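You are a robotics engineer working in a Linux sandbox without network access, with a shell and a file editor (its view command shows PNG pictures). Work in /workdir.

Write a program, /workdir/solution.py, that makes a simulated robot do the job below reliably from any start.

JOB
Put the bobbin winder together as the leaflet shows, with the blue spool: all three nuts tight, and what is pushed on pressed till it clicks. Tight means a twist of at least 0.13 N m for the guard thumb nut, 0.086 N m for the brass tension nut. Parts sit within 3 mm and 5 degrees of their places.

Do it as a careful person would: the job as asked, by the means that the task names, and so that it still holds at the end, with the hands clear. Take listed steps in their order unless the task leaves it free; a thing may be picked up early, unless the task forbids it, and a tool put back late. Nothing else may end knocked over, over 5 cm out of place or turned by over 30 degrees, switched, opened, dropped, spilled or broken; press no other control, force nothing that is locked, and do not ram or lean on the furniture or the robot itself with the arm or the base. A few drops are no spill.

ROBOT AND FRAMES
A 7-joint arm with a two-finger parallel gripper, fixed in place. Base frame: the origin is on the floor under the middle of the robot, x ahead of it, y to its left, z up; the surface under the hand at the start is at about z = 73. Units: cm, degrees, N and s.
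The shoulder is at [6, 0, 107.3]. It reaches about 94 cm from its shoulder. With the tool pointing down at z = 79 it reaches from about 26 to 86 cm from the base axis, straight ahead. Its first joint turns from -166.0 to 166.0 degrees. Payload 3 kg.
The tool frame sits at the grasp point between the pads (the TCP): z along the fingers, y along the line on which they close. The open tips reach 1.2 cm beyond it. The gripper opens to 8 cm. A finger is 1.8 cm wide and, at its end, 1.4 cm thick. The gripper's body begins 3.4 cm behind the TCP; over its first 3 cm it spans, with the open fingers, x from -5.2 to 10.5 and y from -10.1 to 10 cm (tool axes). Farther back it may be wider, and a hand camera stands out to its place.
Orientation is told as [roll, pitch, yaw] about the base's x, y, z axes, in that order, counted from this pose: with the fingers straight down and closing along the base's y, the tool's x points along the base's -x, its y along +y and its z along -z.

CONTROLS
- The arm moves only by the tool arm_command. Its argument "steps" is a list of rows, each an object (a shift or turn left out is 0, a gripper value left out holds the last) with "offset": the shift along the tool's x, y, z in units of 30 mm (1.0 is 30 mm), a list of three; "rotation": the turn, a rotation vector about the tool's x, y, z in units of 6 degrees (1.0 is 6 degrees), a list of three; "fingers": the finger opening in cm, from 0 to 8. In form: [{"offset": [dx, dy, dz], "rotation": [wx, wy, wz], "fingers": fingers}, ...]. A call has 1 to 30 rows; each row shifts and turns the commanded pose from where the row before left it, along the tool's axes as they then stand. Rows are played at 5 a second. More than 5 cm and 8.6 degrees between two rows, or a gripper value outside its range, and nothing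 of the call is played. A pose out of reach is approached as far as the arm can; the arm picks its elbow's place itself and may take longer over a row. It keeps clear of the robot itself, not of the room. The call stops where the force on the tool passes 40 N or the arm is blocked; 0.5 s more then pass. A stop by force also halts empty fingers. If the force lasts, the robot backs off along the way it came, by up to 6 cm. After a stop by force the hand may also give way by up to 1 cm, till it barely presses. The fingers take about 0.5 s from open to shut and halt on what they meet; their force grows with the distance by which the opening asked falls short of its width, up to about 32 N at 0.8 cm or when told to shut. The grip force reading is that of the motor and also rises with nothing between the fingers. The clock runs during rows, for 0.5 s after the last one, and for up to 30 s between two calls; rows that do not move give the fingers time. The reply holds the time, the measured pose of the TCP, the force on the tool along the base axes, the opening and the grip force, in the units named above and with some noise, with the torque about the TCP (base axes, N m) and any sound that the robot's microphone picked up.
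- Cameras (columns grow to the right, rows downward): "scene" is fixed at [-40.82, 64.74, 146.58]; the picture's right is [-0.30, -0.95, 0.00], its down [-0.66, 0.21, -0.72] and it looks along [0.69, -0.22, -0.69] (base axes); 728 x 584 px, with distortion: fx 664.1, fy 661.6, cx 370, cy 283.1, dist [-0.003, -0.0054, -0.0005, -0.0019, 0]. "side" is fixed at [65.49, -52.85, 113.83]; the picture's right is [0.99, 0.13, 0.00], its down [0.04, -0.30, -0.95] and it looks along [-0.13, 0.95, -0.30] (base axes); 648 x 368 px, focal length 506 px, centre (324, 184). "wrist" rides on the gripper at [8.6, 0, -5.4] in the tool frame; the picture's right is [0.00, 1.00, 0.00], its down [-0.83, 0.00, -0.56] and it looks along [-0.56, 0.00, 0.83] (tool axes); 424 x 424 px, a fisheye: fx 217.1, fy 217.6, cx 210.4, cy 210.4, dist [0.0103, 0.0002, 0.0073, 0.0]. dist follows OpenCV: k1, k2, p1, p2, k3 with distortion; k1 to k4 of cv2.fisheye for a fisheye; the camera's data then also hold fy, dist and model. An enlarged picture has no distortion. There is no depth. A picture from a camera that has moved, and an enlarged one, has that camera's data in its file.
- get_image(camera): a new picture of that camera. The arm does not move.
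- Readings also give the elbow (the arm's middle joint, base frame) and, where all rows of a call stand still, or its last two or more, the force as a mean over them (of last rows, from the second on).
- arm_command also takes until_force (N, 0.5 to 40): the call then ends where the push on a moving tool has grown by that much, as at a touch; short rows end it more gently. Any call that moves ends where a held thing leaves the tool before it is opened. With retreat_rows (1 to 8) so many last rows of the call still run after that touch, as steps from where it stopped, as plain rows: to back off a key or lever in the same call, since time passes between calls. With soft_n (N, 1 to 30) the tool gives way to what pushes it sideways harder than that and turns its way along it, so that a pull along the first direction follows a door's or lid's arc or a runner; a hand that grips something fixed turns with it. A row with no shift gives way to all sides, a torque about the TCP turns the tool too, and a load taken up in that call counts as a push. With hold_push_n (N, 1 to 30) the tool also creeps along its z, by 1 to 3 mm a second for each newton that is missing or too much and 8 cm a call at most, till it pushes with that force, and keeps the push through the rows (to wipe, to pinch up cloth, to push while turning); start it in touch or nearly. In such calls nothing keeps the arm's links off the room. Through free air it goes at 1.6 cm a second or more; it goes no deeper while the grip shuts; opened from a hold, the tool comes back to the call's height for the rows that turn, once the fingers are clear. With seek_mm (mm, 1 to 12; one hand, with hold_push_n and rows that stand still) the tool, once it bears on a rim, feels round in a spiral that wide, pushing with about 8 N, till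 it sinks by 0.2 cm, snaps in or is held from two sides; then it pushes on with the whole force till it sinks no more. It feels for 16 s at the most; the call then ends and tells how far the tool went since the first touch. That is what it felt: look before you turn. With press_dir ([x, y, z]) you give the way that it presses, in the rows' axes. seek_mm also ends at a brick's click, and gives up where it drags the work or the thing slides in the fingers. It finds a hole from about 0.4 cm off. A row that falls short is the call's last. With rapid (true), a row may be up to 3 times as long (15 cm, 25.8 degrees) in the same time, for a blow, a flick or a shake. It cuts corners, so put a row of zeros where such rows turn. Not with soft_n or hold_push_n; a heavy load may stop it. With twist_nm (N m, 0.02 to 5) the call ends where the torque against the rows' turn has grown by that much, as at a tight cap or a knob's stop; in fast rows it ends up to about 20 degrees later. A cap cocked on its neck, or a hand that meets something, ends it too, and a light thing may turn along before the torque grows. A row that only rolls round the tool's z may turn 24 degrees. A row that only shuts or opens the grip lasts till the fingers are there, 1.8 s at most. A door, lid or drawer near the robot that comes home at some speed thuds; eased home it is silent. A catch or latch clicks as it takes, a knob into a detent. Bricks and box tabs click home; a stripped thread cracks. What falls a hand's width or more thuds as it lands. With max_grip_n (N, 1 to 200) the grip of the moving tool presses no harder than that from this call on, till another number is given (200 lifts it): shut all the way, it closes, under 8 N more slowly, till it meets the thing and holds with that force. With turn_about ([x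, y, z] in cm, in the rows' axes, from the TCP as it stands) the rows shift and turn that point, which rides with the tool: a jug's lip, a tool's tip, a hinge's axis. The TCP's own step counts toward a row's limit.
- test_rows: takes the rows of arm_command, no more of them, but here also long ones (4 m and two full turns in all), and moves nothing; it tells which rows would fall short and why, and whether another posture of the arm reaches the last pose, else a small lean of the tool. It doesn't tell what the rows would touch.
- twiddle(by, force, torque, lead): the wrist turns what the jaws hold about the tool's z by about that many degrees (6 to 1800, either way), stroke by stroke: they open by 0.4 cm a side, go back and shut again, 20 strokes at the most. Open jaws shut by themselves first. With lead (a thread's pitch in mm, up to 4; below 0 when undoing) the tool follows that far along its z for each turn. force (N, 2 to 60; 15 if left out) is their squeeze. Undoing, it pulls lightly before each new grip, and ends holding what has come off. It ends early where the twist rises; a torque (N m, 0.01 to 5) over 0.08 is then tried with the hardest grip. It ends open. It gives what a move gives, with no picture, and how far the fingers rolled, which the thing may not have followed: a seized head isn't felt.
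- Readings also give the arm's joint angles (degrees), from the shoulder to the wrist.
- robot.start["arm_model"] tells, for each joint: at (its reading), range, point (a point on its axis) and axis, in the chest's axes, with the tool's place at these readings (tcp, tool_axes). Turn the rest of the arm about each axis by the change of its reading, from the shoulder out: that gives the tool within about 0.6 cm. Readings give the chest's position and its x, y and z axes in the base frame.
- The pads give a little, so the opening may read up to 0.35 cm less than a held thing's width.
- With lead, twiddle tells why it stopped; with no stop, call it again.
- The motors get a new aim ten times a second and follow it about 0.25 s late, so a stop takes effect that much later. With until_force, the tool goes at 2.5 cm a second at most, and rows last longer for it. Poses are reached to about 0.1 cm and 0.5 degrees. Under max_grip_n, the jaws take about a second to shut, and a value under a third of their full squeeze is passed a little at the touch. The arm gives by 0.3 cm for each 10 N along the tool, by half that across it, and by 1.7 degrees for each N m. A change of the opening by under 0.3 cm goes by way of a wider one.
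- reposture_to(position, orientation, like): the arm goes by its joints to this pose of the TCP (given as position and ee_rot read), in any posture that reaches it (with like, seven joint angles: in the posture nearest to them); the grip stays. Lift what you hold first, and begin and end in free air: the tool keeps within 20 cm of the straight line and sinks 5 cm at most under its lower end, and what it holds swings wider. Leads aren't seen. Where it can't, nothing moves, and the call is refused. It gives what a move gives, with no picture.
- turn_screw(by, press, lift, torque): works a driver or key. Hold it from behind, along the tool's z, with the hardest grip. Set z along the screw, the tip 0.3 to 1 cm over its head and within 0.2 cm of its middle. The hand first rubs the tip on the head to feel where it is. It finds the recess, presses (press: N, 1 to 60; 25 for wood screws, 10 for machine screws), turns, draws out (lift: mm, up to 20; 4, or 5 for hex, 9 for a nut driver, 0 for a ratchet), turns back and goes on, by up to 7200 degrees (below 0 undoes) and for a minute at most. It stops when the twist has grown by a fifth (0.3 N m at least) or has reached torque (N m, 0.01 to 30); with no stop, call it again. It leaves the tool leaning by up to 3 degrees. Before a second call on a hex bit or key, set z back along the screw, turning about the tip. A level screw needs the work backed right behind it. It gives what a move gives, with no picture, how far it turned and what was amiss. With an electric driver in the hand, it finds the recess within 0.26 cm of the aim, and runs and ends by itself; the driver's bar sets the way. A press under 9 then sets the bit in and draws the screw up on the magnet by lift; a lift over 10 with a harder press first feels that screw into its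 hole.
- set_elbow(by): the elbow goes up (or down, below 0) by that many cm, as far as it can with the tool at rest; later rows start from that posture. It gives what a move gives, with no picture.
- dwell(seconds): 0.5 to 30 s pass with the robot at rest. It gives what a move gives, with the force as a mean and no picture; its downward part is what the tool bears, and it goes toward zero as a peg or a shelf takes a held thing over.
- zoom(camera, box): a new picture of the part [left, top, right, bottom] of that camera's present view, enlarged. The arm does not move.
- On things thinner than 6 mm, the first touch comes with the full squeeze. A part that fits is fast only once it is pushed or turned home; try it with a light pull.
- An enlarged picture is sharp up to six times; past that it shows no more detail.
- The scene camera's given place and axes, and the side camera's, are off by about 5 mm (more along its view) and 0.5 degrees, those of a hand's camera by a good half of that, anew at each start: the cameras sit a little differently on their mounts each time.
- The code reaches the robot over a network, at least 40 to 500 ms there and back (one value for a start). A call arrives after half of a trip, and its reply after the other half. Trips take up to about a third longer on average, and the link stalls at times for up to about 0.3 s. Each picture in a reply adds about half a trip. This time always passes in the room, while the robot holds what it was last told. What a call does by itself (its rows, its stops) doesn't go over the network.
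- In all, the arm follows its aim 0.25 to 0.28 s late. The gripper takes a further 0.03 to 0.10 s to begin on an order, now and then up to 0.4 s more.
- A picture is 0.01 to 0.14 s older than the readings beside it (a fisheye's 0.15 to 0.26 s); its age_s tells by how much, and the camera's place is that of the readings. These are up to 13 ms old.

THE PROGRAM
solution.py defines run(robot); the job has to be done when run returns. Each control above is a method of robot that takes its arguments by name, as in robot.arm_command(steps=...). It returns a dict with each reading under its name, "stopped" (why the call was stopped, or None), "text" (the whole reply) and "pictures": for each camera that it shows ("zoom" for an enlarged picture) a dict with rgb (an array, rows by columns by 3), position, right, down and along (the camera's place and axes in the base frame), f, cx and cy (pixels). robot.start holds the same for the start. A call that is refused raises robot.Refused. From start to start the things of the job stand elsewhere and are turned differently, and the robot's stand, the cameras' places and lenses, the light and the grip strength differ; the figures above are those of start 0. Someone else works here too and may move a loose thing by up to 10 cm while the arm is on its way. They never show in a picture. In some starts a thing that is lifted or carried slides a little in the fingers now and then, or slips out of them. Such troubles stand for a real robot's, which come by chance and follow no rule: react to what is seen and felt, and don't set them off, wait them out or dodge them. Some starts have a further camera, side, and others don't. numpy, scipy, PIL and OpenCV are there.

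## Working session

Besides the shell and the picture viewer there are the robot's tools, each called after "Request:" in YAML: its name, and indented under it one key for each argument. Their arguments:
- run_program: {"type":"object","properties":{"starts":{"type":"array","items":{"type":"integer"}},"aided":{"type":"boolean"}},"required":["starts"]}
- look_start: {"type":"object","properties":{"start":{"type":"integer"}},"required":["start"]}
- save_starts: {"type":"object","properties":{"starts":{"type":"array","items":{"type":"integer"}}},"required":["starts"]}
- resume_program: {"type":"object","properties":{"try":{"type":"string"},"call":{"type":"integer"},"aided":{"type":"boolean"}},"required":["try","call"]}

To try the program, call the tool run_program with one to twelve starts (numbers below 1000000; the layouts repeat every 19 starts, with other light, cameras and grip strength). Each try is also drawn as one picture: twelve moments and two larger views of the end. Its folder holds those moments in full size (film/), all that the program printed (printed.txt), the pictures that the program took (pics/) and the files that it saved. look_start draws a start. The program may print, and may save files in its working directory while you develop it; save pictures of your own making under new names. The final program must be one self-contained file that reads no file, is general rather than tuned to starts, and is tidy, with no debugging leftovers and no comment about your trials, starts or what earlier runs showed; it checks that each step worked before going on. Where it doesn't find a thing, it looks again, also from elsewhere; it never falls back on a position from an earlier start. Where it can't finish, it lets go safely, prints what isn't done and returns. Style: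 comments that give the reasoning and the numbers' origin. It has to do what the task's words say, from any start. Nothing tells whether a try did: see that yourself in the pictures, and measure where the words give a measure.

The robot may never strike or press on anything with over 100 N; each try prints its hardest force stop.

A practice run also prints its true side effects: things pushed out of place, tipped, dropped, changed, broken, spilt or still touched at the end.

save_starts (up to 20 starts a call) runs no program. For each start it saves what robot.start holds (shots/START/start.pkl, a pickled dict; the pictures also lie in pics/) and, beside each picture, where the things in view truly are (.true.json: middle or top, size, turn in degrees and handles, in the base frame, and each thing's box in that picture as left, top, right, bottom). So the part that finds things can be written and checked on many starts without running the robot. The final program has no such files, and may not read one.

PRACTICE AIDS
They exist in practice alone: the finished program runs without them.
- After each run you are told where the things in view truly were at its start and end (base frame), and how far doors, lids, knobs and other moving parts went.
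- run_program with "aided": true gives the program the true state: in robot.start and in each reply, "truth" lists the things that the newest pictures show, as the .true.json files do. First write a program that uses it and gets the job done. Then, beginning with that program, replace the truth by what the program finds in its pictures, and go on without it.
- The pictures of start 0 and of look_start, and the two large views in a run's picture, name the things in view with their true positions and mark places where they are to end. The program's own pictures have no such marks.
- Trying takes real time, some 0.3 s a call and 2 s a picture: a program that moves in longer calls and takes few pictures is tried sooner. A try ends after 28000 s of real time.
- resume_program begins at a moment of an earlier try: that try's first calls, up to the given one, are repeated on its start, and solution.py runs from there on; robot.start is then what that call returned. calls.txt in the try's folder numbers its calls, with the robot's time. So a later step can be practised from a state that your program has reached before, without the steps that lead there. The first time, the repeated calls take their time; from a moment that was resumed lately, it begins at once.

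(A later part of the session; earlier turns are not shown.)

```bash
cd /workdir; cat dev/build.sh dev/hooks.py dev/lib.py dev/data.py dev/chk.py /tmp/run6.py /tmp/f.sh; ls dev/old runs runs/015_start38 ; ls /tmp/*.py /tmp/*.pkl
```

```text
#!/bin/bash
# usage: build.sh [extra files...]
cd /workdir; cat src/*.py "$@" > solution.py; python3 -m py_compile solution.py && wc -l solution.py


# ---- development hooks (not in the final program) ----
import pickle, time, os, sys
from PIL import Image
np.set_printoptions(precision=2, suppress=True, linewidth=200)
_T0 = time.time()
def log(*a):
    with open('log.txt', 'a') as f: f.write(' '.join(str(round(x, 2)) if isinstance(x, float) else str(x) for x in a) + '\n')
_N = [0]
def _wrap_arm():
    call0, look0, init0 = Arm.command, Arm.look, Arm.__init__
    def init(self, robot):
        init0(self, robot)
        pickle.dump({k: v for k, v in robot.start.items() if k != 'pictures'} | {'pictures': {'wrist': robot.start['pictures'].get('wrist')}}, open('start.pkl', 'wb'))
    def call(self, rows, **a):
        stopped = call0(self, rows, **a); r = self.reading; a = dict(steps=rows, **a); control = 'mv'
        _N[0] += 1
        known = ('t', 'position', 'ee_rot', 'ft_force', 'wrist_torque', 'finger_gap', 'grip_force', 'joint angles', 'elbow', 'chest', 'joints allow')
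        extra = [l for l in r['text'].split('\n') if not l.startswith(tuple(k + (':' if k not in ('chest', 'joints allow') else '') for k in known))]
        b = {k: (len(v) if k == 'steps' else (round(v, 2) if isinstance(v, float) else v)) for k, v in a.items()}
        f = [s['fingers'] for s in a.get('steps', []) if 'fingers' in s]
        log('   #%d t=%.0f' % (_N[0], r['t']), control.replace('arm_command', 'mv'), b, ('f=%.2f' % f[0]) if f else '', r['position'], r['ee_rot'], 'F', r['ft_force'], 'gap', r['finger_gap'], r['grip_force'], extra or '')
        return stopped
    def look(self, point, half):
        box = self.lens.box((self.tool * self.lens.mount).local(point), half)
        r = self.robot.zoom(camera='wrist', box=box); p = r['pictures']['zoom']
        _N[0] += 1
        v = View(p, self.lens, self.gap); v.n = _N[0]
        os.makedirs('v', exist_ok=True)
        pickle.dump(dict(p, rgb=cv2.imencode('.png', p['rgb'])[1], gap=self.gap, point=np.array(point), half=half, truth=r.get('truth'), tag=TAG[0], wood=self.lens.wood,
                         error=(self.lens.error.p, self.lens.error.R), given=(self.lens.given.p, self.lens.given.R)), open('v/%04d.pkl' % _N[0], 'wb'))
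        log('   #%d look' % _N[0], TAG[0], np.array(point), half)
        return v
    reaches0 = Arm.reaches
    def reaches(self, poses):
        _N[0] += 1; r = reaches0(self, poses); log('   #%d test' % _N[0], r, poses[-1].p); return r
    Arm.command, Arm.look, Arm.__init__, Arm.reaches = call, look, init, reaches
TAG = ['']
_wrap_arm()

def desc(p): return '%s tilt %.1f yaw %.1f' % (np.round(p.p, 2), p.tilt, p.yaw)
def save_room(room, name='room'):
    P = lambda p: None if p is None else (p.p, p.R)
    pickle.dump(dict(n=_N[0], level=room.level, table=P(room.table), leaflet=P(room.leaflet), body=P(room.body), boards=[P(b) for b in room.boards],
                     loose=[(t.kind.name, P(t.pose), t.lost) for t in room.loose], mounted=[(t.kind.name, P(t.pose)) for t in room.mounted]), open(name + '.pkl', 'wb'))
import glob,pickle,sys,os
for _f in sorted(glob.glob('/workdir/src/*.py')): exec(compile(open(_f).read(),_f,'exec'))
sys.path.insert(0,'/workdir/dev')
from mont import mont
def tool_of(r): return Pose(r['position'],Rotation.from_euler('xyz',r['ee_rot'],degrees=True).as_matrix()@TOOL_DOWN)
def old_views(run,start):
    st=pickle.load(open(f'/workdir/shots/{start}/start.pkl','rb'))
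    lens=Lens(st['pictures']['wrist'],tool_of(st))
    S=pickle.load(open(f'/workdir/runs/{run}/shots.pkl','rb'))
    return {s['name']:View(s,lens,8.0) for s in S if s['name']!='fish'},lens,S[0].get('truth')
def draw(view,items,k=2,crop=None):
    im=cv2.resize(view.rgb,None,fx=k,fy=k,interpolation=cv2.INTER_CUBIC)
    for shape,pose in items:
        _,uv,n=view.outline(shape,pose)
        for u in uv: cv2.circle(im,(int(round(((u[0]+.5)*k-.5)*4)),int(round(((u[1]+.5)*k-.5)*4))),3,(0,255,0),-1,cv2.LINE_AA,2)
    if crop is not None:
        c=(view.project(crop[0])*k).astype(int);h=int(crop[1]*view.scale(crop[0])*k)
        im=cv2.copyMakeBorder(im,h,h,h,h,cv2.BORDER_CONSTANT);c=np.clip(c,0,im.shape[0]-2*h-1)
        im=cv2.resize(im[c[1]:c[1]+2*h,c[0]:c[0]+2*h],(crop[2],crop[2]),interpolation=cv2.INTER_AREA)
    return im
np.set_printoptions(precision=3,suppress=True,linewidth=160)
def load_view(f,lens=None):
    d=pickle.load(open(f,'rb'));d['rgb']=cv2.imdecode(d['rgb'],1)
    if lens is None:
        lens=Lens.__new__(Lens);lens.given=Pose(*d['given']);lens.error=Pose(*d['error']);lens.wood=d.get('wood',np.zeros(2,np.float32))
    v=View(d,lens,d['gap']);v.d=d;v.tag=d['tag'];v.n=int(os.path.basename(f)[:4]);return v
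def load_run(run):
    fs=sorted(glob.glob(f'/workdir/runs/{run}/v/*.pkl'));lens=load_view(fs[-1]).lens
    return [load_view(f,lens) for f in fs],lens
import json,glob,pickle,os
exec(open('/workdir/dev/lib.py').read())
def survey_dir(s): return f'{13 if s<10 else 14:03d}_start{s}'
def truth(s):
    out={}
    for f in sorted(glob.glob(f'/workdir/shots/{s}/pics/*.true.json')):
        d=json.load(open(f))
        for t in (d if isinstance(d,list) else d.get('things',d)):
            key=(t['name'],tuple(np.round(t.get('middle',t.get('top',[0,0,0])),0)))
            out[key]=t
    return list(out.values())
def ortho(views,z,x0,x1,y0,y1,k=8):
    xs,ys=np.meshgrid(np.arange(x0,x1,1/k),np.arange(y1,y0,-1/k))
    P=np.stack([xs,ys,np.full_like(xs,z)],-1)
    best=np.zeros(xs.shape);img=np.zeros(xs.shape+(3,),np.uint8)
    for v in views:
        uv=v.project(P).astype(np.float32);q=v.camera.local(P)
        w=v.inside(uv)*(q[...,2]>1)/(1+np.linalg.norm(uv-np.array(v.rgb.shape[1::-1])/2,axis=-1)/100)
        im=cv2.remap(v.rgb,uv,None,cv2.INTER_LINEAR)
        m=w>best;img[m]=im[m];best[m]=w[m]
    return img
NAMES={'drive wheel':'drive wheel','motor pulley':'motor pulley','wheel guard':'wheel guard','guard thumb nut':'thumb nut','thread guide post':'guide post','speed knob':'speed knob','empty bobbin':'bobbin','tension disc':'tension disc','tension spring':'spring','brass tension nut':'brass nut','spool pin':'spool pin','felt pad':'felt pad','tall blue spool':'blue spool','spool cap':'spool cap','bobbin winder body':'body'}
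def truth(s):
    out={}
    for f in sorted(glob.glob(f'/workdir/shots/{s%19}/pics/*.true.json')):
        for t in json.load(open(f))['things']: out[(t['name'],tuple(t['centre']))]=dict(t,kind=NAMES.get(t['name'],t['name']))
    return list(out.values())
exec(open('/workdir/dev/data.py').read())
def load_room(d,name='room'):
    r=pickle.load(open(f'/workdir/runs/{d}/{name}.pkl','rb'));room=Room();P=lambda p:None if p is None else Pose(*p)
    room.level=r['level'];room.table,room.leaflet,room.body=P(r['table']),P(r['leaflet']),P(r['body']);room.boards=[P(b) for b in r['boards']]
    room.loose=[Thing(KINDS[k],P(p)) for k,p,l in r['loose']]
    for t,(k,p,l) in zip(room.loose,r['loose']): t.lost=l
    room.mounted=[Thing(KINDS[k],P(p)) for k,p in r['mounted']];room.n=r['n']
    return room
def check_room(room,s):
    T=truth(s);out=[]
    for th in room.loose:
        if th.lost: out.append('LOST '+th.kind.name);continue
        c=[t for t in T if t['kind']==th.kind.name]
        if c:
            t=min(c,key=lambda t:norm(t['centre']-th.middle));e=norm(flat(t['centre']-th.middle));dz=th.middle[2]-room.level+73-t['centre'][2]
            dt=min(abs(th.pose.tilt-t['tilt']),abs(180-th.pose.tilt-t['tilt']) if th.kind.reversible else 999)
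            if e>(.4 if t['tilt']<60 or th.kind.reversible else .8) or abs(dz)>.25 or dt>6: out.append('%s ERR %.1f dz %.1f tilt %d/%d'%(th.kind.name,e,dz,th.pose.tilt,t['tilt']))
    return '; '.join(out)
if __name__=='__main__' and len(sys.argv)>1 and sys.argv[0].endswith('chk.py'):
    for d in sorted(glob.glob(f'/workdir/runs/{sys.argv[1]}*/room.pkl')):
        d=d.split('/')[-2];print(d,check_room(load_room(d),int(d.split('start')[1])))
def run(robot):
    s=Scout(robot);TAG[0]='survey';t=time.process_time()
    s.survey();save_room(s.room)
    for th in s.room.loose: log('THING',th.kind.name,'LOST' if th.lost else desc(th.pose))
    log('CPU',time.process_time()-t)
grep -v ' look ' $1/log.txt | sed -e "s/the force on the tool changed by as much as was asked; the commanded pose now lies on the row's line, as far along as the tool got/FORCE/" -e "s/{'steps': /{/" | cut -c1-330 | awk -v pat="$2" '/^   #/ && $0 !~ pat {next} {print}'
dev/old:
exp1.py
exp2.py
exp3.py
exp4.py
f.sh
run1.py
run2.py
run3.py
run4.py
run5.py
t.py

runs:
002_start0
003_start0
004_start12
005_start0
006_start0
006_start12
006_start16
006_start2
007_start0
007_start16
007_start2
008_start12
008_start31
009_start12
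010_start12
010_start3
010_start31
010_start50
011_start12
011_start3
011_start31
011_start50
012_start12
012_start31
012_start69
013_start0
013_start1
013_start2
013_start3
013_start4
013_start5
013_start6
013_start7
013_start8
013_start9
014_start10
014_start11
014_start12
014_start13
014_start14
014_start15
014_start16
014_start17
014_start18
015_start38
015_start39
015_start40
015_start46

runs/015_start38:
calls.txt
film
film.png
log.txt
pics
printed.txt
room.pkl
solution.py
start.pkl
v
/tmp/bench007.pkl
/tmp/c1.py
/tmp/e1.py
/tmp/exp1.py
/tmp/exp2.py
/tmp/exp3.py
/tmp/exp4.py
/tmp/furn.pkl
/tmp/g.py
/tmp/h.py
/tmp/leaf.py
/tmp/lens.pkl
/tmp/lens007.pkl
/tmp/m.py
/tmp/m1.py
/tmp/p1.py
/tmp/p2.py
/tmp/p3.py
/tmp/p4.py
/tmp/p5.py
/tmp/p6.py
/tmp/p7.py
/tmp/r.py
/tmp/run1.py
/tmp/run2.py
/tmp/run3.py
/tmp/run4.py
/tmp/run5.py
/tmp/run6.py
/tmp/t.py
```

View /workdir/start0/pics/000_scene.png

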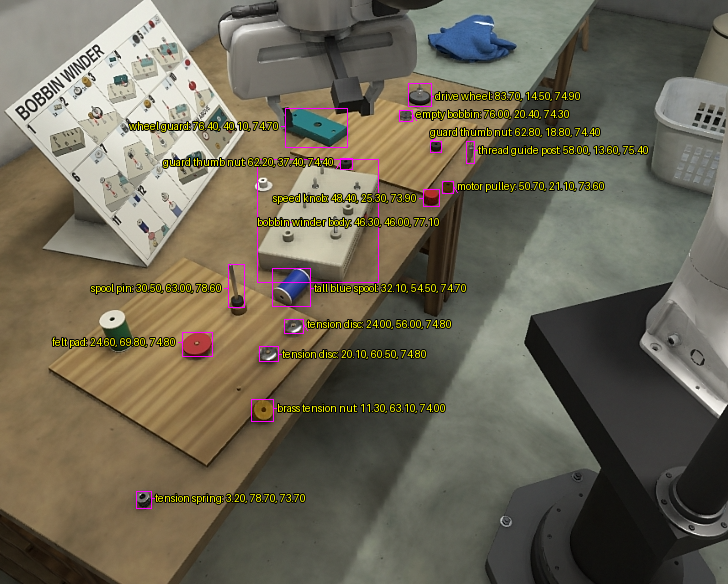

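```bash
cd /workdir; cat dev/old/exp1.py dev/old/exp3.py dev/old/exp4.py | cut -c1-220
```

```text
NAMES={'drive wheel':'drive wheel','motor pulley':'motor pulley','wheel guard':'wheel guard','guard thumb nut':'thumb nut','thread guide post':'guide post','speed knob':'speed knob','empty bobbin':'bobbin','tension disc'
def truth_room(T):
    room=Room()
    for t in T:
        if t['name'] in NAMES:
            k=KINDS[NAMES[t['name']]]
            room.things.append(Thing(k,standing([*t['centre'][:2],t['foot_top_z'][0]],t['yaw'])))
        elif 'body' in t['name']: room.body=standing([*t['centre'][:2],77.2],t['yaw'])
    return room
def travel(arm,goal,z=94,rest=3,fingers=None):
    a=arm.tool;up=a.shifted(Z*max(0,z-a.p[2]));over=goal.shifted(Z*max(0,z-goal.p[2]))
    P=straight(a,up)+[up]+arc(up,over)+[over]+straight(over,goal)
    while P:
        arm.follow(P[:26],fingers=fingers,rest=0 if len(P)>26 else rest);P=P[26:]
def see(arm,room,p,half,held=None):
    v=arm.look(p,half);v.blockers=room.solids();return v
def tr(arm,name):
    r=arm.robot.get_image(camera='scene');_N[0]+=1
    return [(t['centre'],t['yaw'],t['tilt'],t['foot_top_z']) for t in r['truth'] if NAMES.get(t['name'])==name]
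def desc(p): return '%s tilt %.1f yaw %.1f'%(np.round(p.p,3),p.tilt,p.yaw)
def cal(arm,room):
    vs=[];c=room.body.p;az=azimuth(c)
    for dy,lean,dist,off in [(0,0,27,15),(0,25,30,0),(0,-25,27,10),(-90,0,25,0),(90,0,25,0),(180,0,25,0)]:
        travel(arm,arm.viewpoint(c,az+dy,lean,dist,off),z=88,rest=5)
        for x in (-5,5): vs.append(arm.look(room.body([x,0,1]),6.5))
    p=calibrate(vs,BODY,room.body,[.6,.5,.5,.4,.3,.3,.2]);room.body=calibrate(vs,BODY_TOP,p,[.2,.1,.1,.05,.05])
    log('body',desc(room.body),agreement(vs,BODY_TOP,room.body),arm.lens.error.p,turn_vector(arm.lens.error.R))
def pick(arm,room,th,lean=0,yaw=None):
    k=th.kind;TAG[0]=k.name
    def g():
        y=azimuth(th.pose.p)+(yaw or 0)
        if k.symmetry: y=wrap(th.pose.yaw,y+30,180)
        return hand_pose(th.pose(Z*k.grip),y,lean)
    travel(arm,g().shifted(Z*11),rest=4,fingers=8);vs=[see(arm,room,th.middle,k.shape.size+.7)]
    P=[th.pose]+([th.pose*Pose((0,0,0),turn(Z*a)) for a in ((180,) if k.symmetry==1 else range(15,180,15))] if k.symmetry else [])
    th.pose=max((fit(vs,k.shape,p,RESTING,.3) for p in P),key=lambda p:agreement(vs,k.shape,p)[0])
    arm.line(g().shifted(Z*4.5),rest=4);vs.append(see(arm,room,th.middle,k.shape.size+.5))
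    p=fit(vs,k.shape,th.pose,FREE,.15);log('free',desc(p));th.pose=fit(vs,k.shape,th.pose,UPRIGHT,.15);log('upright',desc(th.pose),agreement(vs,k.shape,th.pose))
    G=g();arm.line(G.shifted(Z*2),fingers=min(8,k.width+1.6),rest=1);arm.line(G,step=1,rest=1,until_force=6);log('err',arm.tool.p-G.p)
    arm.follow([],rest=2,fingers=0);log('err',arm.tool.p-G.p)
    hold=arm.tool.inverse()*th.pose
    arm.line(arm.tool.shifted(Z*5),step=1.5,rest=3)
    return inhand(arm,room,th,hold)
def inhand(arm,room,th,hold):
    k=th.kind;th.pose=arm.tool*hold
    v=see(arm,room,th.middle,k.shape.size+.4)
    p=fit([v],k.shape,th.pose,FREE,.15);log('prior',hold.p,hold.axis,'free',(arm.tool.inverse()*p).p,(arm.tool.inverse()*p).axis,agreement([v],k.shape,p))
    p=fit([v],k.shape,th.pose,(.3,.3,.01,3,3,3),.15);h=arm.tool.inverse()*p;log('   zfix',h.p,h.axis,agreement([v],k.shape,p))
    th.pose=p;return h
def place(arm,room,th,hold,step,yaw=None):
    k=th.kind
    def goal(up):
        seat=room.body*step.seat
        if step.on: 
            b=[t for t in room.things if t.kind.name==step.on][0];seat=Pose(b.pose(Z*(seat.p[2]-b.pose.p[2])),seat.R)
        if k.symmetry==1: return seat.shifted(Z*up)*hold.inverse()
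        want=azimuth(seat.p)+30 if yaw is None else wrap(room.body.yaw+yaw,azimuth(seat.p)+45,180)
        t=seat*hold.inverse();t=t.turned(Z*(want-bearing(t.R[:,1])+90),seat.p)
        return t.shifted(Z*up)
    hover=step.depth+1.0+.8*min(k.shape.radius,2.5)
    travel(arm,goal(hover),rest=4);th.pose=arm.tool*hold
    top=room.body(step.seat.p+Z*step.depth);v=see(arm,room,top-Z*.5,2.5 if not k.symmetry==1 else 7)
    if step.on:
        b=[t for t in room.things if t.kind.name==step.on][0];p=fit([v],b.shape,b.pose,(.3,.3,1e-4,1e-3,1e-3,1e-3),.15);log('base moved',p.p-b.pose.p,agreement([v],b.shape,p));b.pose=p
    else:
        v.blockers=[s for s in v.blockers if s[0] is not BODY]
        p=fit([v],BODY_TOP,room.body,(.3,.3,1e-4,1e-3,1e-3,1e-3),.15);log('body moved',p.p-room.body.p,agreement([v],BODY_TOP,p));room.body=p
    hold=inhand(arm,room,th,hold)
    for up in (1.0,.3):
        G=goal(step.depth+up);arm.line(G,step=1,rest=2);log('err',arm.tool.p-G.p,turn_vector(arm.tool.R@G.R.T))
    def h(): return room.body.local((arm.tool*hold).p)-step.seat.p
    arm.line(goal(-.3),step=.3,until_force=5,soft_n=2);log('after 5N',h(),arm.reading['wrist_torque'])
    if step.clicks:
        for f in (10,20,30):
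            arm.line(arm.tool.shifted(-Z*1.5),step=.1,until_force=f);log('after',f,h(),arm.reading['wrist_torque'])
            if 'click' in arm.reading['text']: break
        hold=inhand(arm,room,th,hold);log('seen',h())
    if step.torque:
        for _ in range(4):
            arm.call('twiddle',by=1800,lead=1.0,torque=step.torque*1.3);log('after twiddle',h(),arm.reading['wrist_torque'])
            if 'twist' in arm.reading['text']: break
    arm.follow([],rest=2,fingers=k.width+.8)
    arm.line(arm.tool.shifted(Z*(3+step.depth)),step=1.5,rest=3)
    th.pose=room.body*step.seat;th.fitted=True
    v=see(arm,room,th.middle,k.shape.size+1);p=fit([v],k.shape,th.pose,(.02,.02,1,1e-3,1e-3,1e-3),.3);log('placed',room.body.local(p.p)-step.seat.p,agreement([v],k.shape,p),tr(arm,k.name),'seat',th.pose.p)
    th.pose=p
def save(arm,room,i): pickle.dump((_N[0],(room.body.p,room.body.R),(arm.lens.error.p,arm.lens.error.R),(arm.lens.given.p,arm.lens.given.R),[(t.kind.name,t.pose.p,t.pose.R,t.fitted) for t in room.things]),open('state%d.pk

NAMES={'drive wheel':'drive wheel','motor pulley':'motor pulley','wheel guard':'wheel guard','guard thumb nut':'thumb nut','thread guide post':'guide post','speed knob':'speed knob','empty bobbin':'bobbin','tension disc'
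def truth_room(T):
    room=Room()
    for t in T:
        if t['name'] in NAMES:
            k=KINDS[NAMES[t['name']]]
            room.things.append(Thing(k,standing([*t['centre'][:2],t['foot_top_z'][0]],t['yaw'])))
        elif 'body' in t['name']: room.body=standing([*t['centre'][:2],77.2],t['yaw'])
    return room
def travel(arm,goal,z=94,rest=3,fingers=None):
    a=arm.tool;up=a.shifted(Z*max(0,z-a.p[2]));over=goal.shifted(Z*max(0,z-goal.p[2]))
    P=straight(a,up)+[up]+arc(up,over)+[over]+straight(over,goal)
    while P:
        arm.follow(P[:26],fingers=fingers,rest=0 if len(P)>26 else rest);P=P[26:]
def see(arm,room,p,half,held=None):
    v=arm.look(p,half);v.blockers=room.solids();return v
def tr(arm,name):
    r=arm.robot.get_image(camera='scene');_N[0]+=1
    return [(t['centre'],t['yaw'],t['tilt'],t['foot_top_z']) for t in r['truth'] if NAMES.get(t['name'])==name]
def desc(p): return '%s tilt %.1f yaw %.1f'%(np.round(p.p,3),p.tilt,p.yaw)
def cal(arm,room):
    vs=[];c=room.body.p;az=azimuth(c)
    for dy,lean,dist,off in [(0,0,27,15),(0,25,30,0),(0,-25,27,10),(-90,0,25,0),(90,0,25,0),(180,0,25,0)]:
        travel(arm,arm.viewpoint(c,az+dy,lean,dist,off),z=88,rest=5)
        for x in (-5,5): vs.append(arm.look(room.body([x,0,1]),6.5))
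    p=calibrate(vs,BODY,room.body,[.6,.5,.5,.4,.3,.3,.2]);room.body=calibrate(vs,BODY_TOP,p,[.2,.1,.1,.05,.05])
    log('body',desc(room.body),agreement(vs,BODY_TOP,room.body),arm.lens.error.p,turn_vector(arm.lens.error.R))
def pick(arm,room,th,lean=0,yaw=None):
    k=th.kind;TAG[0]=k.name
    def g():
        y=azimuth(th.pose.p)+(yaw or 0)
        if k.symmetry: y=wrap(th.pose.yaw,y+30,180)
        return hand_pose(th.pose(Z*k.grip),y,lean)
    travel(arm,g().shifted(Z*11),rest=4,fingers=8);vs=[see(arm,room,th.middle,k.shape.size+.7)]
    P=[th.pose]+([th.pose*Pose((0,0,0),turn(Z*a)) for a in ((180,) if k.symmetry==1 else range(15,180,15))] if k.symmetry else [])
    th.pose=max((fit(vs,k.shape,p,RESTING,.3) for p in P),key=lambda p:agreement(vs,k.shape,p)[0])
    arm.line(g().shifted(Z*4.5),rest=4);vs.append(see(arm,room,th.middle,k.shape.size+.5))
    p=fit(vs,k.shape,th.pose,FREE,.15);log('free',desc(p));th.pose=fit(vs,k.shape,th.pose,UPRIGHT,.15);log('upright',desc(th.pose),agreement(vs,k.shape,th.pose))
    G=g();arm.line(G.shifted(Z*2),fingers=min(8,k.width+1.6),rest=1);arm.line(G,step=1,rest=1,until_force=6);log('err',arm.tool.p-G.p)
    arm.follow([],rest=2,fingers=0);log('err',arm.tool.p-G.p)
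    hold=arm.tool.inverse()*th.pose
    arm.line(arm.tool.shifted(Z*5),step=1.5,rest=3)
    return inhand(arm,room,th,hold)
def inhand(arm,room,th,hold):
    k=th.kind;th.pose=arm.tool*hold
    v=see(arm,room,th.middle,k.shape.size+.4)
    p=fit([v],k.shape,th.pose,FREE,.15);log('prior',hold.p,hold.axis,'free',(arm.tool.inverse()*p).p,(arm.tool.inverse()*p).axis,agreement([v],k.shape,p))
    p=fit([v],k.shape,th.pose,(.3,.3,.01,3,3,3),.15);h=arm.tool.inverse()*p;log('   zfix',h.p,h.axis,agreement([v],k.shape,p))
    th.pose=p;return h
def place(arm,room,th,hold,step,yaw=None):
    k=th.kind
    def goal(up):
        seat=room.body*step.seat
        if step.on: 
            b=[t for t in room.things if t.kind.name==step.on][0];seat=Pose(b.pose(Z*(seat.p[2]-b.pose.p[2])),seat.R)
        if k.symmetry==1: return seat.shifted(Z*up)*hold.inverse()
        want=azimuth(seat.p)+30 if yaw is None else wrap(room.body.yaw+yaw,azimuth(seat.p)+45,180)
        t=seat*hold.inverse();t=t.turned(Z*(want-bearing(t.R[:,1])+90),seat.p)
        return t.shifted(Z*up)
    hover=step.depth+1.0+.8*min(k.shape.radius,2.5)
    travel(arm,goal(hover),rest=4);th.pose=arm.tool*hold
    top=room.body(step.seat.p+Z*step.depth);v=see(arm,room,top-Z*.5,2.5 if not k.symmetry==1 else 7)
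    if step.on:
        b=[t for t in room.things if t.kind.name==step.on][0];p=fit([v],b.shape,b.pose,(.3,.3,1e-4,1e-3,1e-3,1e-3),.15);log('base moved',p.p-b.pose.p,agreement([v],b.shape,p));b.pose=p
    else:
        v.blockers=[s for s in v.blockers if s[0] is not BODY]
        p=fit([v],BODY_TOP,room.body,(.3,.3,1e-4,1e-3,1e-3,1e-3),.15);log('body moved',p.p-room.body.p,agreement([v],BODY_TOP,p));room.body=p
    hold=inhand(arm,room,th,hold)
    for up in (1.0,.3):
        G=goal(step.depth+up);arm.line(G,step=1,rest=2);log('err',arm.tool.p-G.p,turn_vector(arm.tool.R@G.R.T))
    def h(): return room.body.local((arm.tool*hold).p)-step.seat.p
    arm.line(goal(-.3),step=.1 if step.depth<2 else .2,until_force=3,soft_n=2);log('after 3N',h(),arm.reading['wrist_torque'])
    if step.clicks:
        for f in ((4,7,10,13,16,20) if k.name!='drive wheel' else (5,)):
            arm.follow([],rest=8,hold_push_n=f);log('after',f,h(),arm.reading['wrist_torque'])
            if 'heard' in arm.reading['text']: break
        if k.name=='drive wheel':
            for f in range(5):
                arm.call('arm_command',steps=[{'offset':[0,0,-.04]},{},{},{}]);log('pull',h(),arm.reading.get('mean force'))
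            arm.follow([],rest=8,hold_push_n=5);log('again',h())
    if step.torque:
        arm.follow([],rest=8,hold_push_n=4)
        screw(arm,room,th,step,goal,h)
    arm.follow([],rest=2,fingers=k.width+.8)
    arm.line(arm.tool.shifted(Z*(3+step.depth)),step=1.5,rest=3)
    th.pose=room.body*step.seat;th.fitted=True
    v=see(arm,room,th.middle,k.shape.size+1);p=fit([v],k.shape,th.pose,(.02,.02,1,1e-3,1e-3,1e-3),.3);log('placed',room.body.local(p.p)-step.seat.p,agreement([v],k.shape,p),tr(arm,k.name),'seat',th.pose.p)
    th.pose=p
def save(arm,room,i): pickle.dump((_N[0],(room.body.p,room.body.R),(arm.lens.error.p,arm.lens.error.R),(arm.lens.given.p,arm.lens.given.R),[(t.kind.name,t.pose.p,t.pose.R,t.fitted) for t in room.things]),open('state%d.pk

def screw(arm,room,th,step,goal,h):
    k=th.kind;seat=room.body*step.seat;az=azimuth(seat.p);z=arm.tool.p[2]-.1
    def at(tw,z): return hand_pose([*seat.p[:2],z],az+tw)
    for n in range(12):
        arm.follow([],rest=1,fingers=k.width+.7)
        tw=twist_and_tilt(arm.tool)[0];c=int((190-tw)/23)+1
        rows=[{'rotation':[0,0,-(190-tw)/c/6]}]*c
        arm.call('arm_command',steps=rows)
        arm.line(at(190,z),rest=1);log('centre',h(),arm.tool.p-at(190,z).p)
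        arm.follow([],rest=1,fingers=0)
        rows=[{'rotation':[0,0,3.99]}]*12
        arm.call('arm_command',steps=rows,twist_nm=.05);log('stroke',n,h(),arm.reading['wrist_torque'],twist_and_tilt(arm.tool)[0])
        if arm.reading['stopped']: break
        z=max(z-.08,seat.p[2]+k.grip)
    log('yaw',tr(arm,k.name))
    for T in (.05,.09,.13,.16,.19,.22,.26,.3,.36,.45):
        arm.follow([],rest=1,fingers=k.width+.7)
        tw=twist_and_tilt(arm.tool)[0];c=int(abs(100-tw)/23)+1
        arm.call('arm_command',steps=[{'rotation':[0,0,-(100-tw)/c/6]}]*c)
        arm.line(at(100,seat.p[2]+k.grip),rest=1)
        r=arm.call('twiddle',by=120,torque=T,lead=1.0);t=arm.look(seat.p,4)
        log('yaw',T,[(t['yaw'],t['foot_top_z']) for t in r.get('truth',[]) if NAMES.get(t['name'])==k.name],tr(arm,k.name))
STRIP=[0]

def servo(arm,c):
    az=azimuth(c)
    for dy,dp in ((20,(0,0,0)),(110,(6,-8,0)),(-40,(-10,5,0))):
        G=hand_pose(c+dp+Z*14,az+dy);travel(arm,G,rest=4);ref=arm.tool;e=[]
        def mv(d,rest=1,n=1,**k):
            arm.call('arm_command',steps=[{'offset':(G.R.T@np.array(d,float)/3/n).tolist()}]*n+[{}]*rest,**k)
        cum=np.zeros(3)
        def seq(name,moves,**k):
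            nonlocal cum
            out=[]
            for d in moves:
                mv(d,**k);cum=cum+d;out.append(arm.tool.p-ref.p-cum)
            log('S',name,' '.join('(%d %d %d)'%tuple(np.round(o*100)) for o in out))
        seq('still',[(0,0,0)]*2)
        seq('down1',[(0,0,-1)]*2)
        seq('down.2',[(0,0,-.2)]*7)
        seq('x.05+down',[(.05,0,-.2)]*3+[(-.05,0,-.2)]*3)
        seq('y.05+down',[(0,.05,-.2)]*3+[(0,-.05,-.2)]*3)
        seq('x.04',[(.04,0,0)]*4+[(-.04,0,0)]*4)
        seq('until',[(0,0,-.3)]*4,until_force=5,n=3,rest=0)
        seq('soft',[(0,0,-.3)]*4,until_force=5,soft_n=2,n=3,rest=0)
        seq('updown',[(0,0,.5),(0,0,-.5)]*2)

NAMES={'drive wheel':'drive wheel','motor pulley':'motor pulley','wheel guard':'wheel guard','guard thumb nut':'thumb nut','thread guide post':'guide post','speed knob':'speed knob','empty bobbin':'bobbin','tension disc'
def truth_room(T):
    room=Room()
    for t in T:
        if t['name'] in NAMES:
            k=KINDS[NAMES[t['name']]]
            room.things.append(Thing(k,standing([*t['centre'][:2],t['foot_top_z'][0]],t['yaw'])))
        elif 'body' in t['name']: room.body=standing([*t['centre'][:2],77.2],t['yaw'])
    return room
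def travel(arm,goal,z=94,rest=3,fingers=None):
    a=arm.tool;up=a.shifted(Z*max(0,z-a.p[2]));over=goal.shifted(Z*max(0,z-goal.p[2]))
    P=straight(a,up)+[up]+arc(up,over)+[over]+straight(over,goal)
    while P:
        arm.follow(P[:26],fingers=fingers,rest=0 if len(P)>26 else rest);P=P[26:]
def see(arm,room,p,half,held=None):
    v=arm.look(p,half);v.blockers=room.solids();return v
def tr(arm,name):
    r=arm.robot.get_image(camera='scene');_N[0]+=1
    return [(t['centre'],t['yaw'],t['tilt'],t['foot_top_z']) for t in r['truth'] if NAMES.get(t['name'])==name]
def desc(p): return '%s tilt %.1f yaw %.1f'%(np.round(p.p,3),p.tilt,p.yaw)
def cal(arm,room):
    vs=[];c=room.body.p;az=azimuth(c)
    for dy,lean,dist,off in [(0,0,27,15),(0,25,30,0),(0,-25,27,10),(-90,0,25,0),(90,0,25,0),(180,0,25,0)]:
        travel(arm,arm.viewpoint(c,az+dy,lean,dist,off),z=88,rest=5)
        for x in (-5,5): vs.append(arm.look(room.body([x,0,1]),6.5))
    p=calibrate(vs,BODY,room.body,[.6,.5,.5,.4,.3,.3,.2]);room.body=calibrate(vs,BODY_TOP,p,[.2,.1,.1,.05,.05])
    log('body',desc(room.body),agreement(vs,BODY_TOP,room.body),arm.lens.error.p,turn_vector(arm.lens.error.R))
def pick(arm,room,th,lean=0,yaw=None):
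    k=th.kind;TAG[0]=k.name
    def g():
        y=azimuth(th.pose.p)+(yaw or 0)
        if k.symmetry: y=wrap(th.pose.yaw,y+30,180)
        return hand_pose(th.pose(Z*k.grip),y,lean)
    travel(arm,g().shifted(Z*11),rest=4,fingers=8);vs=[see(arm,room,th.middle,k.shape.size+.7)]
    P=[th.pose]+([th.pose*Pose((0,0,0),turn(Z*a)) for a in ((180,) if k.symmetry==1 else range(15,180,15))] if k.symmetry else [])
    th.pose=max((fit(vs,k.shape,p,RESTING,.3) for p in P),key=lambda p:agreement(vs,k.shape,p)[0])
    arm.line(g().shifted(Z*4.5),rest=4);vs.append(see(arm,room,th.middle,k.shape.size+.5))
    p=fit(vs,k.shape,th.pose,FREE,.15);log('free',desc(p));th.pose=fit(vs,k.shape,th.pose,UPRIGHT,.15);log('upright',desc(th.pose),agreement(vs,k.shape,th.pose))
    G=g();arm.line(G.shifted(Z*2),fingers=min(8,k.width+1.6),rest=1);arm.line(G,step=1,rest=1,until_force=6);log('err',arm.tool.p-G.p)
    arm.follow([],rest=2,fingers=0);log('err',arm.tool.p-G.p)
    hold=arm.tool.inverse()*th.pose
    arm.line(arm.tool.shifted(Z*5),step=1.5,rest=3)
    return inhand(arm,room,th,hold)
def inhand(arm,room,th,hold):
    k=th.kind;th.pose=arm.tool*hold
    v=see(arm,room,th.middle,k.shape.size+.4)
    p=fit([v],k.shape,th.pose,FREE,.15);log('prior',hold.p,hold.axis,'free',(arm.tool.inverse()*p).p,(arm.tool.inverse()*p).axis,agreement([v],k.shape,p))
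    p=fit([v],k.shape,th.pose,(.3,.3,.01,3,3,3),.15);h=arm.tool.inverse()*p;log('   zfix',h.p,h.axis,agreement([v],k.shape,p))
    th.pose=p;return h
def place(arm,room,th,hold,step,yaw=None):
    k=th.kind
    def goal(up):
        seat=room.body*step.seat
        if step.on: 
            b=[t for t in room.things if t.kind.name==step.on][0];seat=Pose(b.pose(Z*(seat.p[2]-b.pose.p[2])),seat.R)
        if k.symmetry==1: return seat.shifted(Z*up)*hold.inverse()
        want=azimuth(seat.p)+30 if yaw is None else wrap(room.body.yaw+yaw,azimuth(seat.p)+45,180)
        t=seat*hold.inverse();t=t.turned(Z*(want-bearing(t.R[:,1])+90),seat.p)
        return t.shifted(Z*up)
    hover=step.depth+1.0+.8*min(k.shape.radius,2.5)
    travel(arm,goal(hover),rest=4);th.pose=arm.tool*hold
    top=room.body(step.seat.p+Z*step.depth);v=see(arm,room,top-Z*.5,2.5 if not k.symmetry==1 else 7)
    if step.on:
        b=[t for t in room.things if t.kind.name==step.on][0];p=fit([v],b.shape,b.pose,(.3,.3,1e-4,1e-3,1e-3,1e-3),.15);log('base moved',p.p-b.pose.p,agreement([v],b.shape,p));b.pose=p
    else:
        v.blockers=[s for s in v.blockers if s[0] is not BODY]
        p=fit([v],BODY_TOP,room.body,(.3,.3,1e-4,1e-3,1e-3,1e-3),.15);log('body moved',p.p-room.body.p,agreement([v],BODY_TOP,p));room.body=p
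    hold=inhand(arm,room,th,hold)
    for up in (1.0,.3):
        G=goal(step.depth+up);arm.line(G,step=1,rest=2);log('err',arm.tool.p-G.p,turn_vector(arm.tool.R@G.R.T))
    def h(): return room.body.local((arm.tool*hold).p)-step.seat.p
    arm.line(goal(-.3),step=.1 if step.depth<2 else .2,until_force=3,soft_n=2);log('after 3N',h(),arm.reading['wrist_torque'])
    if step.clicks:
        for f in ((4,7,10,13,16,20) if k.name!='drive wheel' else (5,)):
            arm.follow([],rest=8,hold_push_n=f);log('after',f,h(),arm.reading['wrist_torque'])
            if 'heard' in arm.reading['text']: break
        if k.name=='drive wheel':
            for f in range(5):
                arm.call('arm_command',steps=[{'offset':[0,0,-.04]},{},{},{}]);log('pull',h(),arm.reading.get('mean force'))
            arm.follow([],rest=8,hold_push_n=5);log('again',h())
    if step.torque:
        arm.follow([],rest=8,hold_push_n=4)
        screw(arm,room,th,step,goal,h)
    arm.follow([],rest=2,fingers=k.width+.8)
    arm.line(arm.tool.shifted(Z*(3+step.depth)),step=1.5,rest=3)
    th.pose=room.body*step.seat;th.fitted=True
    v=see(arm,room,th.middle,k.shape.size+1);p=fit([v],k.shape,th.pose,(.02,.02,1,1e-3,1e-3,1e-3),.3);log('placed',room.body.local(p.p)-step.seat.p,agreement([v],k.shape,p),tr(arm,k.name),'seat',th.pose.p)
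    th.pose=p
def save(arm,room,i): pickle.dump((_N[0],(room.body.p,room.body.R),(arm.lens.error.p,arm.lens.error.R),(arm.lens.given.p,arm.lens.given.R),[(t.kind.name,t.pose.p,t.pose.R,t.fitted) for t in room.things]),open('state%d.pk

def screw(arm,room,th,step,goal,h):
    k=th.kind;seat=room.body*step.seat;az=azimuth(seat.p);z=arm.tool.p[2]-.1
    def at(tw,z): return hand_pose([*seat.p[:2],z],az+tw)
    for n in range(12):
        arm.follow([],rest=1,fingers=k.width+.7)
        tw=twist_and_tilt(arm.tool)[0];c=int((190-tw)/23)+1
        rows=[{'rotation':[0,0,-(190-tw)/c/6]}]*c
        arm.call('arm_command',steps=rows)
        arm.line(at(190,z),rest=1);log('centre',h(),arm.tool.p-at(190,z).p)
        arm.follow([],rest=1,fingers=0)
        rows=[{'rotation':[0,0,3.99]}]*12
        arm.call('arm_command',steps=rows,twist_nm=.05);log('stroke',n,h(),arm.reading['wrist_torque'],twist_and_tilt(arm.tool)[0])
        if arm.reading['stopped']: break
        z=max(z-.08,seat.p[2]+k.grip)
    def yaw():
        return [t[1] for t in tr(arm,k.name) if t[0][2]>78]
    def regrip(tw0,dz=0):
        arm.follow([],rest=1,fingers=k.width+.7)
        tw=twist_and_tilt(arm.tool)[0];c=int(abs(tw0-tw)/23)+1
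        arm.call('arm_command',steps=[{'rotation':[0,0,-(tw0-tw)/c/6]}]*c)
        arm.line(at(tw0,seat.p[2]+k.grip+dz),rest=1);arm.follow([],rest=3,fingers=0)
    def creep(n,d):
        out=[]
        for i in range(n):
            r=[arm.call('arm_command',steps=[{'rotation':[0,0,d/6]}])['wrist_torque'][2]]+[arm.call('arm_command',steps=[{}])['wrist_torque'][2] for _ in range(2)]
            out.append('%d:%s/%s'%(twist_and_tilt(arm.tool)[0],yaw()[0] if i%2 else '',','.join('%d'%round(100*x) for x in r)))
        log('C',arm.reading['grip_force'],arm.gap,' '.join(out))
    log('C start',yaw())
    regrip(120);creep(8,-5);log('C undone',yaw())
    regrip(120);creep(24,4)
    regrip(120,-.15);creep(8,5)
    for T in (.13,.16,.2,.25):
        regrip(120);r=arm.call('arm_command',steps=[{'rotation':[0,0,1/6]}]*30,twist_nm=T);log('C twist',T,120-twist_and_tilt(arm.tool)[0],r['stopped'] is not None,r['wrist_torque'],yaw())
STRIP=[0]

def servo(arm,c):
    az=azimuth(c)
    for dy,dp in ((20,(0,0,0)),(110,(6,-8,0)),(-40,(-10,5,0))):
        G=hand_pose(c+dp+Z*14,az+dy);travel(arm,G,rest=4);ref=arm.tool;e=[]
        def mv(d,rest=1,n=1,**k):
            arm.call('arm_command',steps=[{'offset':(G.R.T@np.array(d,float)/3/n).tolist()}]*n+[{}]*rest,**k)
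        cum=np.zeros(3)
        def seq(name,moves,**k):
            nonlocal cum
            out=[]
            for d in moves:
                mv(d,**k);cum=cum+d;out.append(arm.tool.p-ref.p-cum)
            log('S',name,' '.join('(%d %d %d)'%tuple(np.round(o*100)) for o in out))
        seq('still',[(0,0,0)]*2)
        seq('down1',[(0,0,-1)]*2)
        seq('down.2',[(0,0,-.2)]*7)
        seq('x.05+down',[(.05,0,-.2)]*3+[(-.05,0,-.2)]*3)
        seq('y.05+down',[(0,.05,-.2)]*3+[(0,-.05,-.2)]*3)
        seq('x.04',[(.04,0,0)]*4+[(-.04,0,0)]*4)
        seq('until',[(0,0,-.3)]*4,until_force=5,n=3,rest=0)
        seq('soft',[(0,0,-.3)]*4,until_force=5,soft_n=2,n=3,rest=0)
        seq('updown',[(0,0,.5),(0,0,-.5)]*2)
```

```bash
cd /workdir; python3 dev/chk.py 015; grep -h SEED runs/015_start38/log.txt | cut -c1-150; cat dev/mont.py; cat /tmp/p5.py | head -30
```

```text
015_start38 LOST wheel guard; guide post ERR 0.0 dz -0.6 tilt 1/0; brass nut ERR 0.1 dz 0.0 tilt 22/33; LOST green spool
015_start39 wheel guard ERR 0.6 dz -0.6 tilt 177/5; guide post ERR 0.0 dz -0.6 tilt 0/0; spring ERR 0.1 dz 0.0 tilt 90/0
015_start40 wheel guard ERR 0.0 dz 0.0 tilt 179/0; spring ERR 0.1 dz 0.1 tilt 90/0
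015_start46 wheel guard ERR 0.1 dz 0.0 tilt 179/0; blue spool ERR 1.0 dz -0.9 tilt 89/0; LOST green spool
SEED [61.04 53.15 74.05] 1.9 [('spool cap', np.float64(0.87), 0), ('speed knob', np.float64(0.26), 92), ('felt pad', np.float64(0.18), 0)]
SEED [62.24 37.55 74.05] 1.6 [('thumb nut', np.float64(0.76), 0), ('bobbin', np.float64(0.63), 19), ('tension disc', np.float64(0.51), 0)]
SEED [48.44 25.25 74.05] 2.2 [('speed knob', np.float64(0.74), 0), ('felt pad', np.float64(0.44), 0)]
SEED [50.54 20.75 74.05] 1.5 [('motor pulley', np.float64(0.91), 0), ('brass nut', np.float64(0.45), 179)]
SEED [58.04 13.25 74.05] 1.2 [('guide post', np.float64(0.52), 1), ('spring', np.float64(0.35), 90), ('bobbin', np.float64(0.28), 90)]
SEED [62.84 18.95 74.05] 1.6 [('thumb nut', np.float64(0.77), 0), ('bobbin', np.float64(0.59), 3), ('tension disc', np.float64(0.49), 0)]
SEED [64.64  4.85 74.05] 3.0 []
SEED [76.04 20.45 74.05] 1.8 [('bobbin', np.float64(0.78), 0), ('brass nut', np.float64(0.42), 179), ('speed knob', np.float64(0.28), 0)]
SEED [81.74 26.75 74.05] 1.3 [('tension disc', np.float64(0.46), 0), ('spring', np.float64(0.36), 90), ('bobbin', np.float64(0.3), 90)]
SEED [83.54 14.45 74.05] 3.1 [('drive wheel', np.float64(0.76), 0), ('blue spool', np.float64(0.08), 89), ('green spool', np.float64(0.08), 89)]
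SEED [76.94 40.25 74.05] 8.1 [('wheel guard', np.float64(0.38), 179)]
SEED [31.94 54.65 74.05] 3.6 [('blue spool', np.float64(0.67), 89)]
SEED [23.84 55.85 74.05] 1.8 [('tension disc', np.float64(0.84), 0), ('bobbin', np.float64(0.63), 2), ('spool cap', np.float64(0.51), 0)]
SEED [19.94 60.65 74.05] 1.6 [('tension disc', np.float64(0.8), 0), ('bobbin', np.float64(0.62), 2), ('spool cap', np.float64(0.52), 0)]
SEED [11.24 63.05 74.05] 2.2 [('brass nut', np.float64(0.5), 22)]
SEED [24.74 69.95 74.05] 2.6 [('felt pad', np.float64(0.7), 0)]
SEED [30.74 63.35 74.05] 1.7 [('spool pin', np.float64(0.7), 0), ('thumb nut', np.float64(0.57), 89), ('spring', np.float64(0.54), 89)]
SEED [29.84 83.75 74.05] 5.7 [('green spool', np.float64(0.39), 92), ('bobbin', np.float64(0.29), 90), ('spool cap', np.float64(0.28), 122)]
SEED [ 3.14 78.35 74.05] 1.3 [('spring', np.float64(0.84), 0), ('thumb nut', np.float64(0.59), 89), ('tension disc', np.float64(0.46), 0)]
import sys
from PIL import Image, ImageDraw
def mont(files, cols, out, scale=1.0, labels=None):
    ims=[Image.open(f).convert('RGB') if isinstance(f,str) else (f if isinstance(f,Image.Image) else Image.fromarray(f)) for f in files]
    w=int(max(i.width for i in ims)*scale);h=int(max(i.height for i in ims)*scale)
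    rows=(len(ims)+cols-1)//cols
    W=Image.new('RGB',(w*cols,h*rows))
    for k,m in enumerate(ims):
        if scale!=1: m=m.resize((int(m.width*scale),int(m.height*scale)),Image.LANCZOS)
        W.paste(m,((k%cols)*w,(k//cols)*h))
        t=labels[k] if labels else (files[k][-28:] if isinstance(files[k],str) else str(k))
        ImageDraw.Draw(W).text(((k%cols)*w+3,(k//cols)*h+3),t,fill=(255,255,0))
    W.save(out)
if __name__=='__main__':
    mont(sys.argv[4:],int(sys.argv[1]),sys.argv[3],float(sys.argv[2]))
exec(open('/workdir/dev/data.py').read())
import time
R=pickle.load(open('/tmp/furn.pkl','rb'))
def setup(s):
    vs,lens=load_run(survey_dir(s));r=R[s];lens.wood=r['wood'];room=Room()
    room.table,room.leaflet=Pose(*r['table']),Pose(*r['leaflet']);room.boards=[Pose(*r['b0']),Pose(*r['b1'])]
    room.body=calibrate(vs,BODY_TOP,Pose(*r['body']),[.3,.2,.2,.1]);room.level=room.body.p[2]-4.2
    room.boards=[fit(vs,BOARD,b.shifted(Z*(room.level-73)),RESTING,.3) for b in room.boards]
    room.leaflet=fit(vs,LEAFLET,room.leaflet.shifted(Z*(room.level-73)),RESTING,.3)
    return vs,room
if __name__=='__main__':
  print({k:resting_tilts(v.shape) for k,v in KINDS.items()})
  for s in map(int,sys.argv[1:]):
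    vs,room=setup(s);t0=time.time()
    found=find_parts(room,vs,room.loose,room.table.p,66)
    T=truth(s);out=[]
    for th in room.loose:
        if th.lost: out.append('LOST '+th.kind.name);continue
        c=[t for t in T if t['kind']==th.kind.name]
        rival=max([(o[0],o[1].name) for o in OFFERS if o[1] is not th.kind and norm(o[2](o[1].shape.middle)-th.middle)<1.5]+[(0,'')])
        note=''
        if c:
            t=min(c,key=lambda t:norm(t['centre']-th.middle));e=norm(flat(t['centre']-th.middle));dz=th.middle[2]-room.level+73-t['centre'][2]
            dt=min(abs(th.pose.tilt-t['tilt']),abs(180-th.pose.tilt-t['tilt']) if th.kind.reversible else 999)
            if e>.8 or abs(dz)>.45 or dt>12: note='ERR %.1f dz %.1f tilt %d/%d'%(e,dz,th.pose.tilt,t['tilt'])
        if note or th.mark<.6 or th.mark-rival[0]<.07: out.append('%s %.2f (%s %.2f) %s'%(th.kind.name,th.mark,rival[1],rival[0],note))
    print(s,'%.0fs'%(time.time()-t0),'lvl %.2f'%room.level,len(OFFERS),'; '.join(out),flush=True)
```

```bash
cd /workdir; for d in runs/011_start12 runs/011_start3; do echo $d; grep -E "^prior|zfix|^STEP|^==|^placed" $d/log.txt | sed -e 's/\[ */[/g; s/  */ /g' | cut -c1-170 | awk 'NR<=70' | grep -v placed | head -44; done
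```

```text
runs/011_start12
===== 8 tension disc
prior [0.06 0.06 0.84] [-0.01 0. -1. ] free [0.01 0.05 0.83] [-0.01 0.02 -1. ] (0.920152017257406, 88)
 zfix [-0. 0.05 0.84] [-0.01 0.02 -1. ] (0.9201840123600171, 88)
prior [-0. 0.05 0.84] [-0.01 0.02 -1. ] free [0.02 0.06 0.82] [-0.01 0.02 -1. ] (0.8643753295814908, 88)
 zfix [-0.01 0.06 0.83] [-0.01 0.02 -1. ] (0.8620738405555918, 89)
===== 9 tension disc
prior [-0.21 0.13 1.06] [0. -0. -1.] free [-0.2 0.02 0.96] [-0. 0.07 -1. ] (0.905948112238243, 85)
 zfix [-0.33 0.01 1.05] [0.01 0.07 -1. ] (0.7951462765501873, 85)
prior [-0.33 0.01 1.05] [0.01 0.07 -1. ] free [-0.21 0.04 0.93] [-0. 0.07 -1. ] (0.8482454555898794, 85)
 zfix [-0.39 0.05 1.05] [0.01 0.06 -1. ] (0.6862799747199227, 85)
===== 10 spring
prior [-0.09 -0.08 1.35] [0. -0. -1.] free [-0.39 0.04 1.48] [0.05 -0.01 -1. ] (0.5517682897910205, 59)
 zfix [-0.15 0.05 1.35] [0.03 -0.02 -1. ] (0.5930118331464692, 59)
prior [-0.15 0.05 1.35] [0.03 -0.02 -1. ] free [-0.28 0.08 1.41] [0.02 -0. -1. ] (0.730287939628997, 64)
 zfix [-0.15 0.08 1.35] [0. -0.01 -1. ] (0.7322494386983498, 63)
===== 11 brass nut
prior [-0.1 0.01 1.43] [-0. -0.01 -1. ] free [-0.1 0.07 1.38] [0. -0.01 -1. ] (0.9508846368148371, 91)
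 zfix [-0.16 0.07 1.42] [0.01 -0.01 -1. ] (0.867832974723529, 91)
prior [-0.16 0.07 1.42] [0.01 -0.01 -1. ] free [-0.08 0.02 1.38] [-0. -0.01 -1. ] (0.9364808053666054, 93)
 zfix [-0.12 0.03 1.4 ] [0. -0.01 -1. ] (0.8758016568679222, 94)
runs/011_start3
===== 0 drive wheel
prior [0.09 -0.1 2.6 ] [0. 0. -1.] free [0.11 -0.04 2.52] [-0. -0.01 -1. ] (0.7183645348721173, 251)
 zfix [0.1 -0.05 2.6 ] [-0.02 0. -1. ] (0.6794812443554253, 253)
prior [0.1 -0.05 2.6 ] [-0.02 0. -1. ] free [0.1 0.02 2.58] [0. -0. -1.] (0.6997020697125761, 251)
 zfix [0.1 0.02 2.59] [-0. -0. -1.] (0.6979605123290266, 252)
===== 1 motor pulley
prior [-0.03 0.13 1.6 ] [-0. -0. -1.] free [-0.04 -0.02 1.63] [0. 0.01 -1. ] (0.9261466164872949, 77)
 zfix [-0.02 -0.02 1.61] [-0. 0.01 -1. ] (0.9021724296163804, 76)
prior [-0.02 -0.02 1.61] [-0. 0.01 -1. ] free [-0.08 -0.02 1.62] [-0. 0.01 -1. ] (0.9605853830084723, 76)
 zfix [-0.07 -0.02 1.62] [-0. 0.01 -1. ] (0.9543438080731662, 76)
===== 5 guide post
prior [-0.08 -0.04 2.85] [-0.01 0.01 -1. ] free [-0.17 -0.02 2.8 ] [0.02 0. -1. ] (0.7148487913419607, 64)
 zfix [-0.2 -0.02 2.85] [0.01 0. -1. ] (0.6537073962621948, 64)
prior [-0.2 -0.02 2.85] [0.01 0. -1. ] free [0.01 0.05 2.7 ] [0.01 -0. -1. ] (0.5680333510573746, 65)
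 zfix [-0.14 0.05 2.85] [-0.01 -0. -1. ] (0.5755100411260098, 68)
===== 6 speed knob
prior [0.02 0.02 1.53] [-0. -0. -1.] free [0.07 -0.02 1.46] [-0. 0. -1.] (0.7506424513178934, 77)
 zfix [0.01 -0.02 1.53] [-0.02 -0. -1. ] (0.6339593535013311, 78)
prior [0.01 -0.02 1.53] [-0.02 -0. -1. ] free [-0.01 0. 1.46] [0.01 -0.01 -1. ] (0.6971809510385358, 78)
 zfix [-0.08 0. 1.53] [0. -0.01 -1. ] (0.6024641707868295, 79)
===== 7 bobbin
prior [-0.11 0.05 1.47] [0. 0. -1.] free [-0.08 -0.03 1.42] [0. -0. -1.] (0.84051383907951, 153)
 zfix [-0.11 -0.03 1.45] [0.01 -0. -1. ] (0.7949159618573044, 153)
prior [-0.11 -0.03 1.45] [0.01 -0. -1. ] free [-0.09 0.04 1.42] [0.01 -0. -1. ] (0.8382610237844483, 153)
 zfix [-0.11 0.04 1.44] [0.01 0. -1. ] (0.8288246220105887, 153)
```

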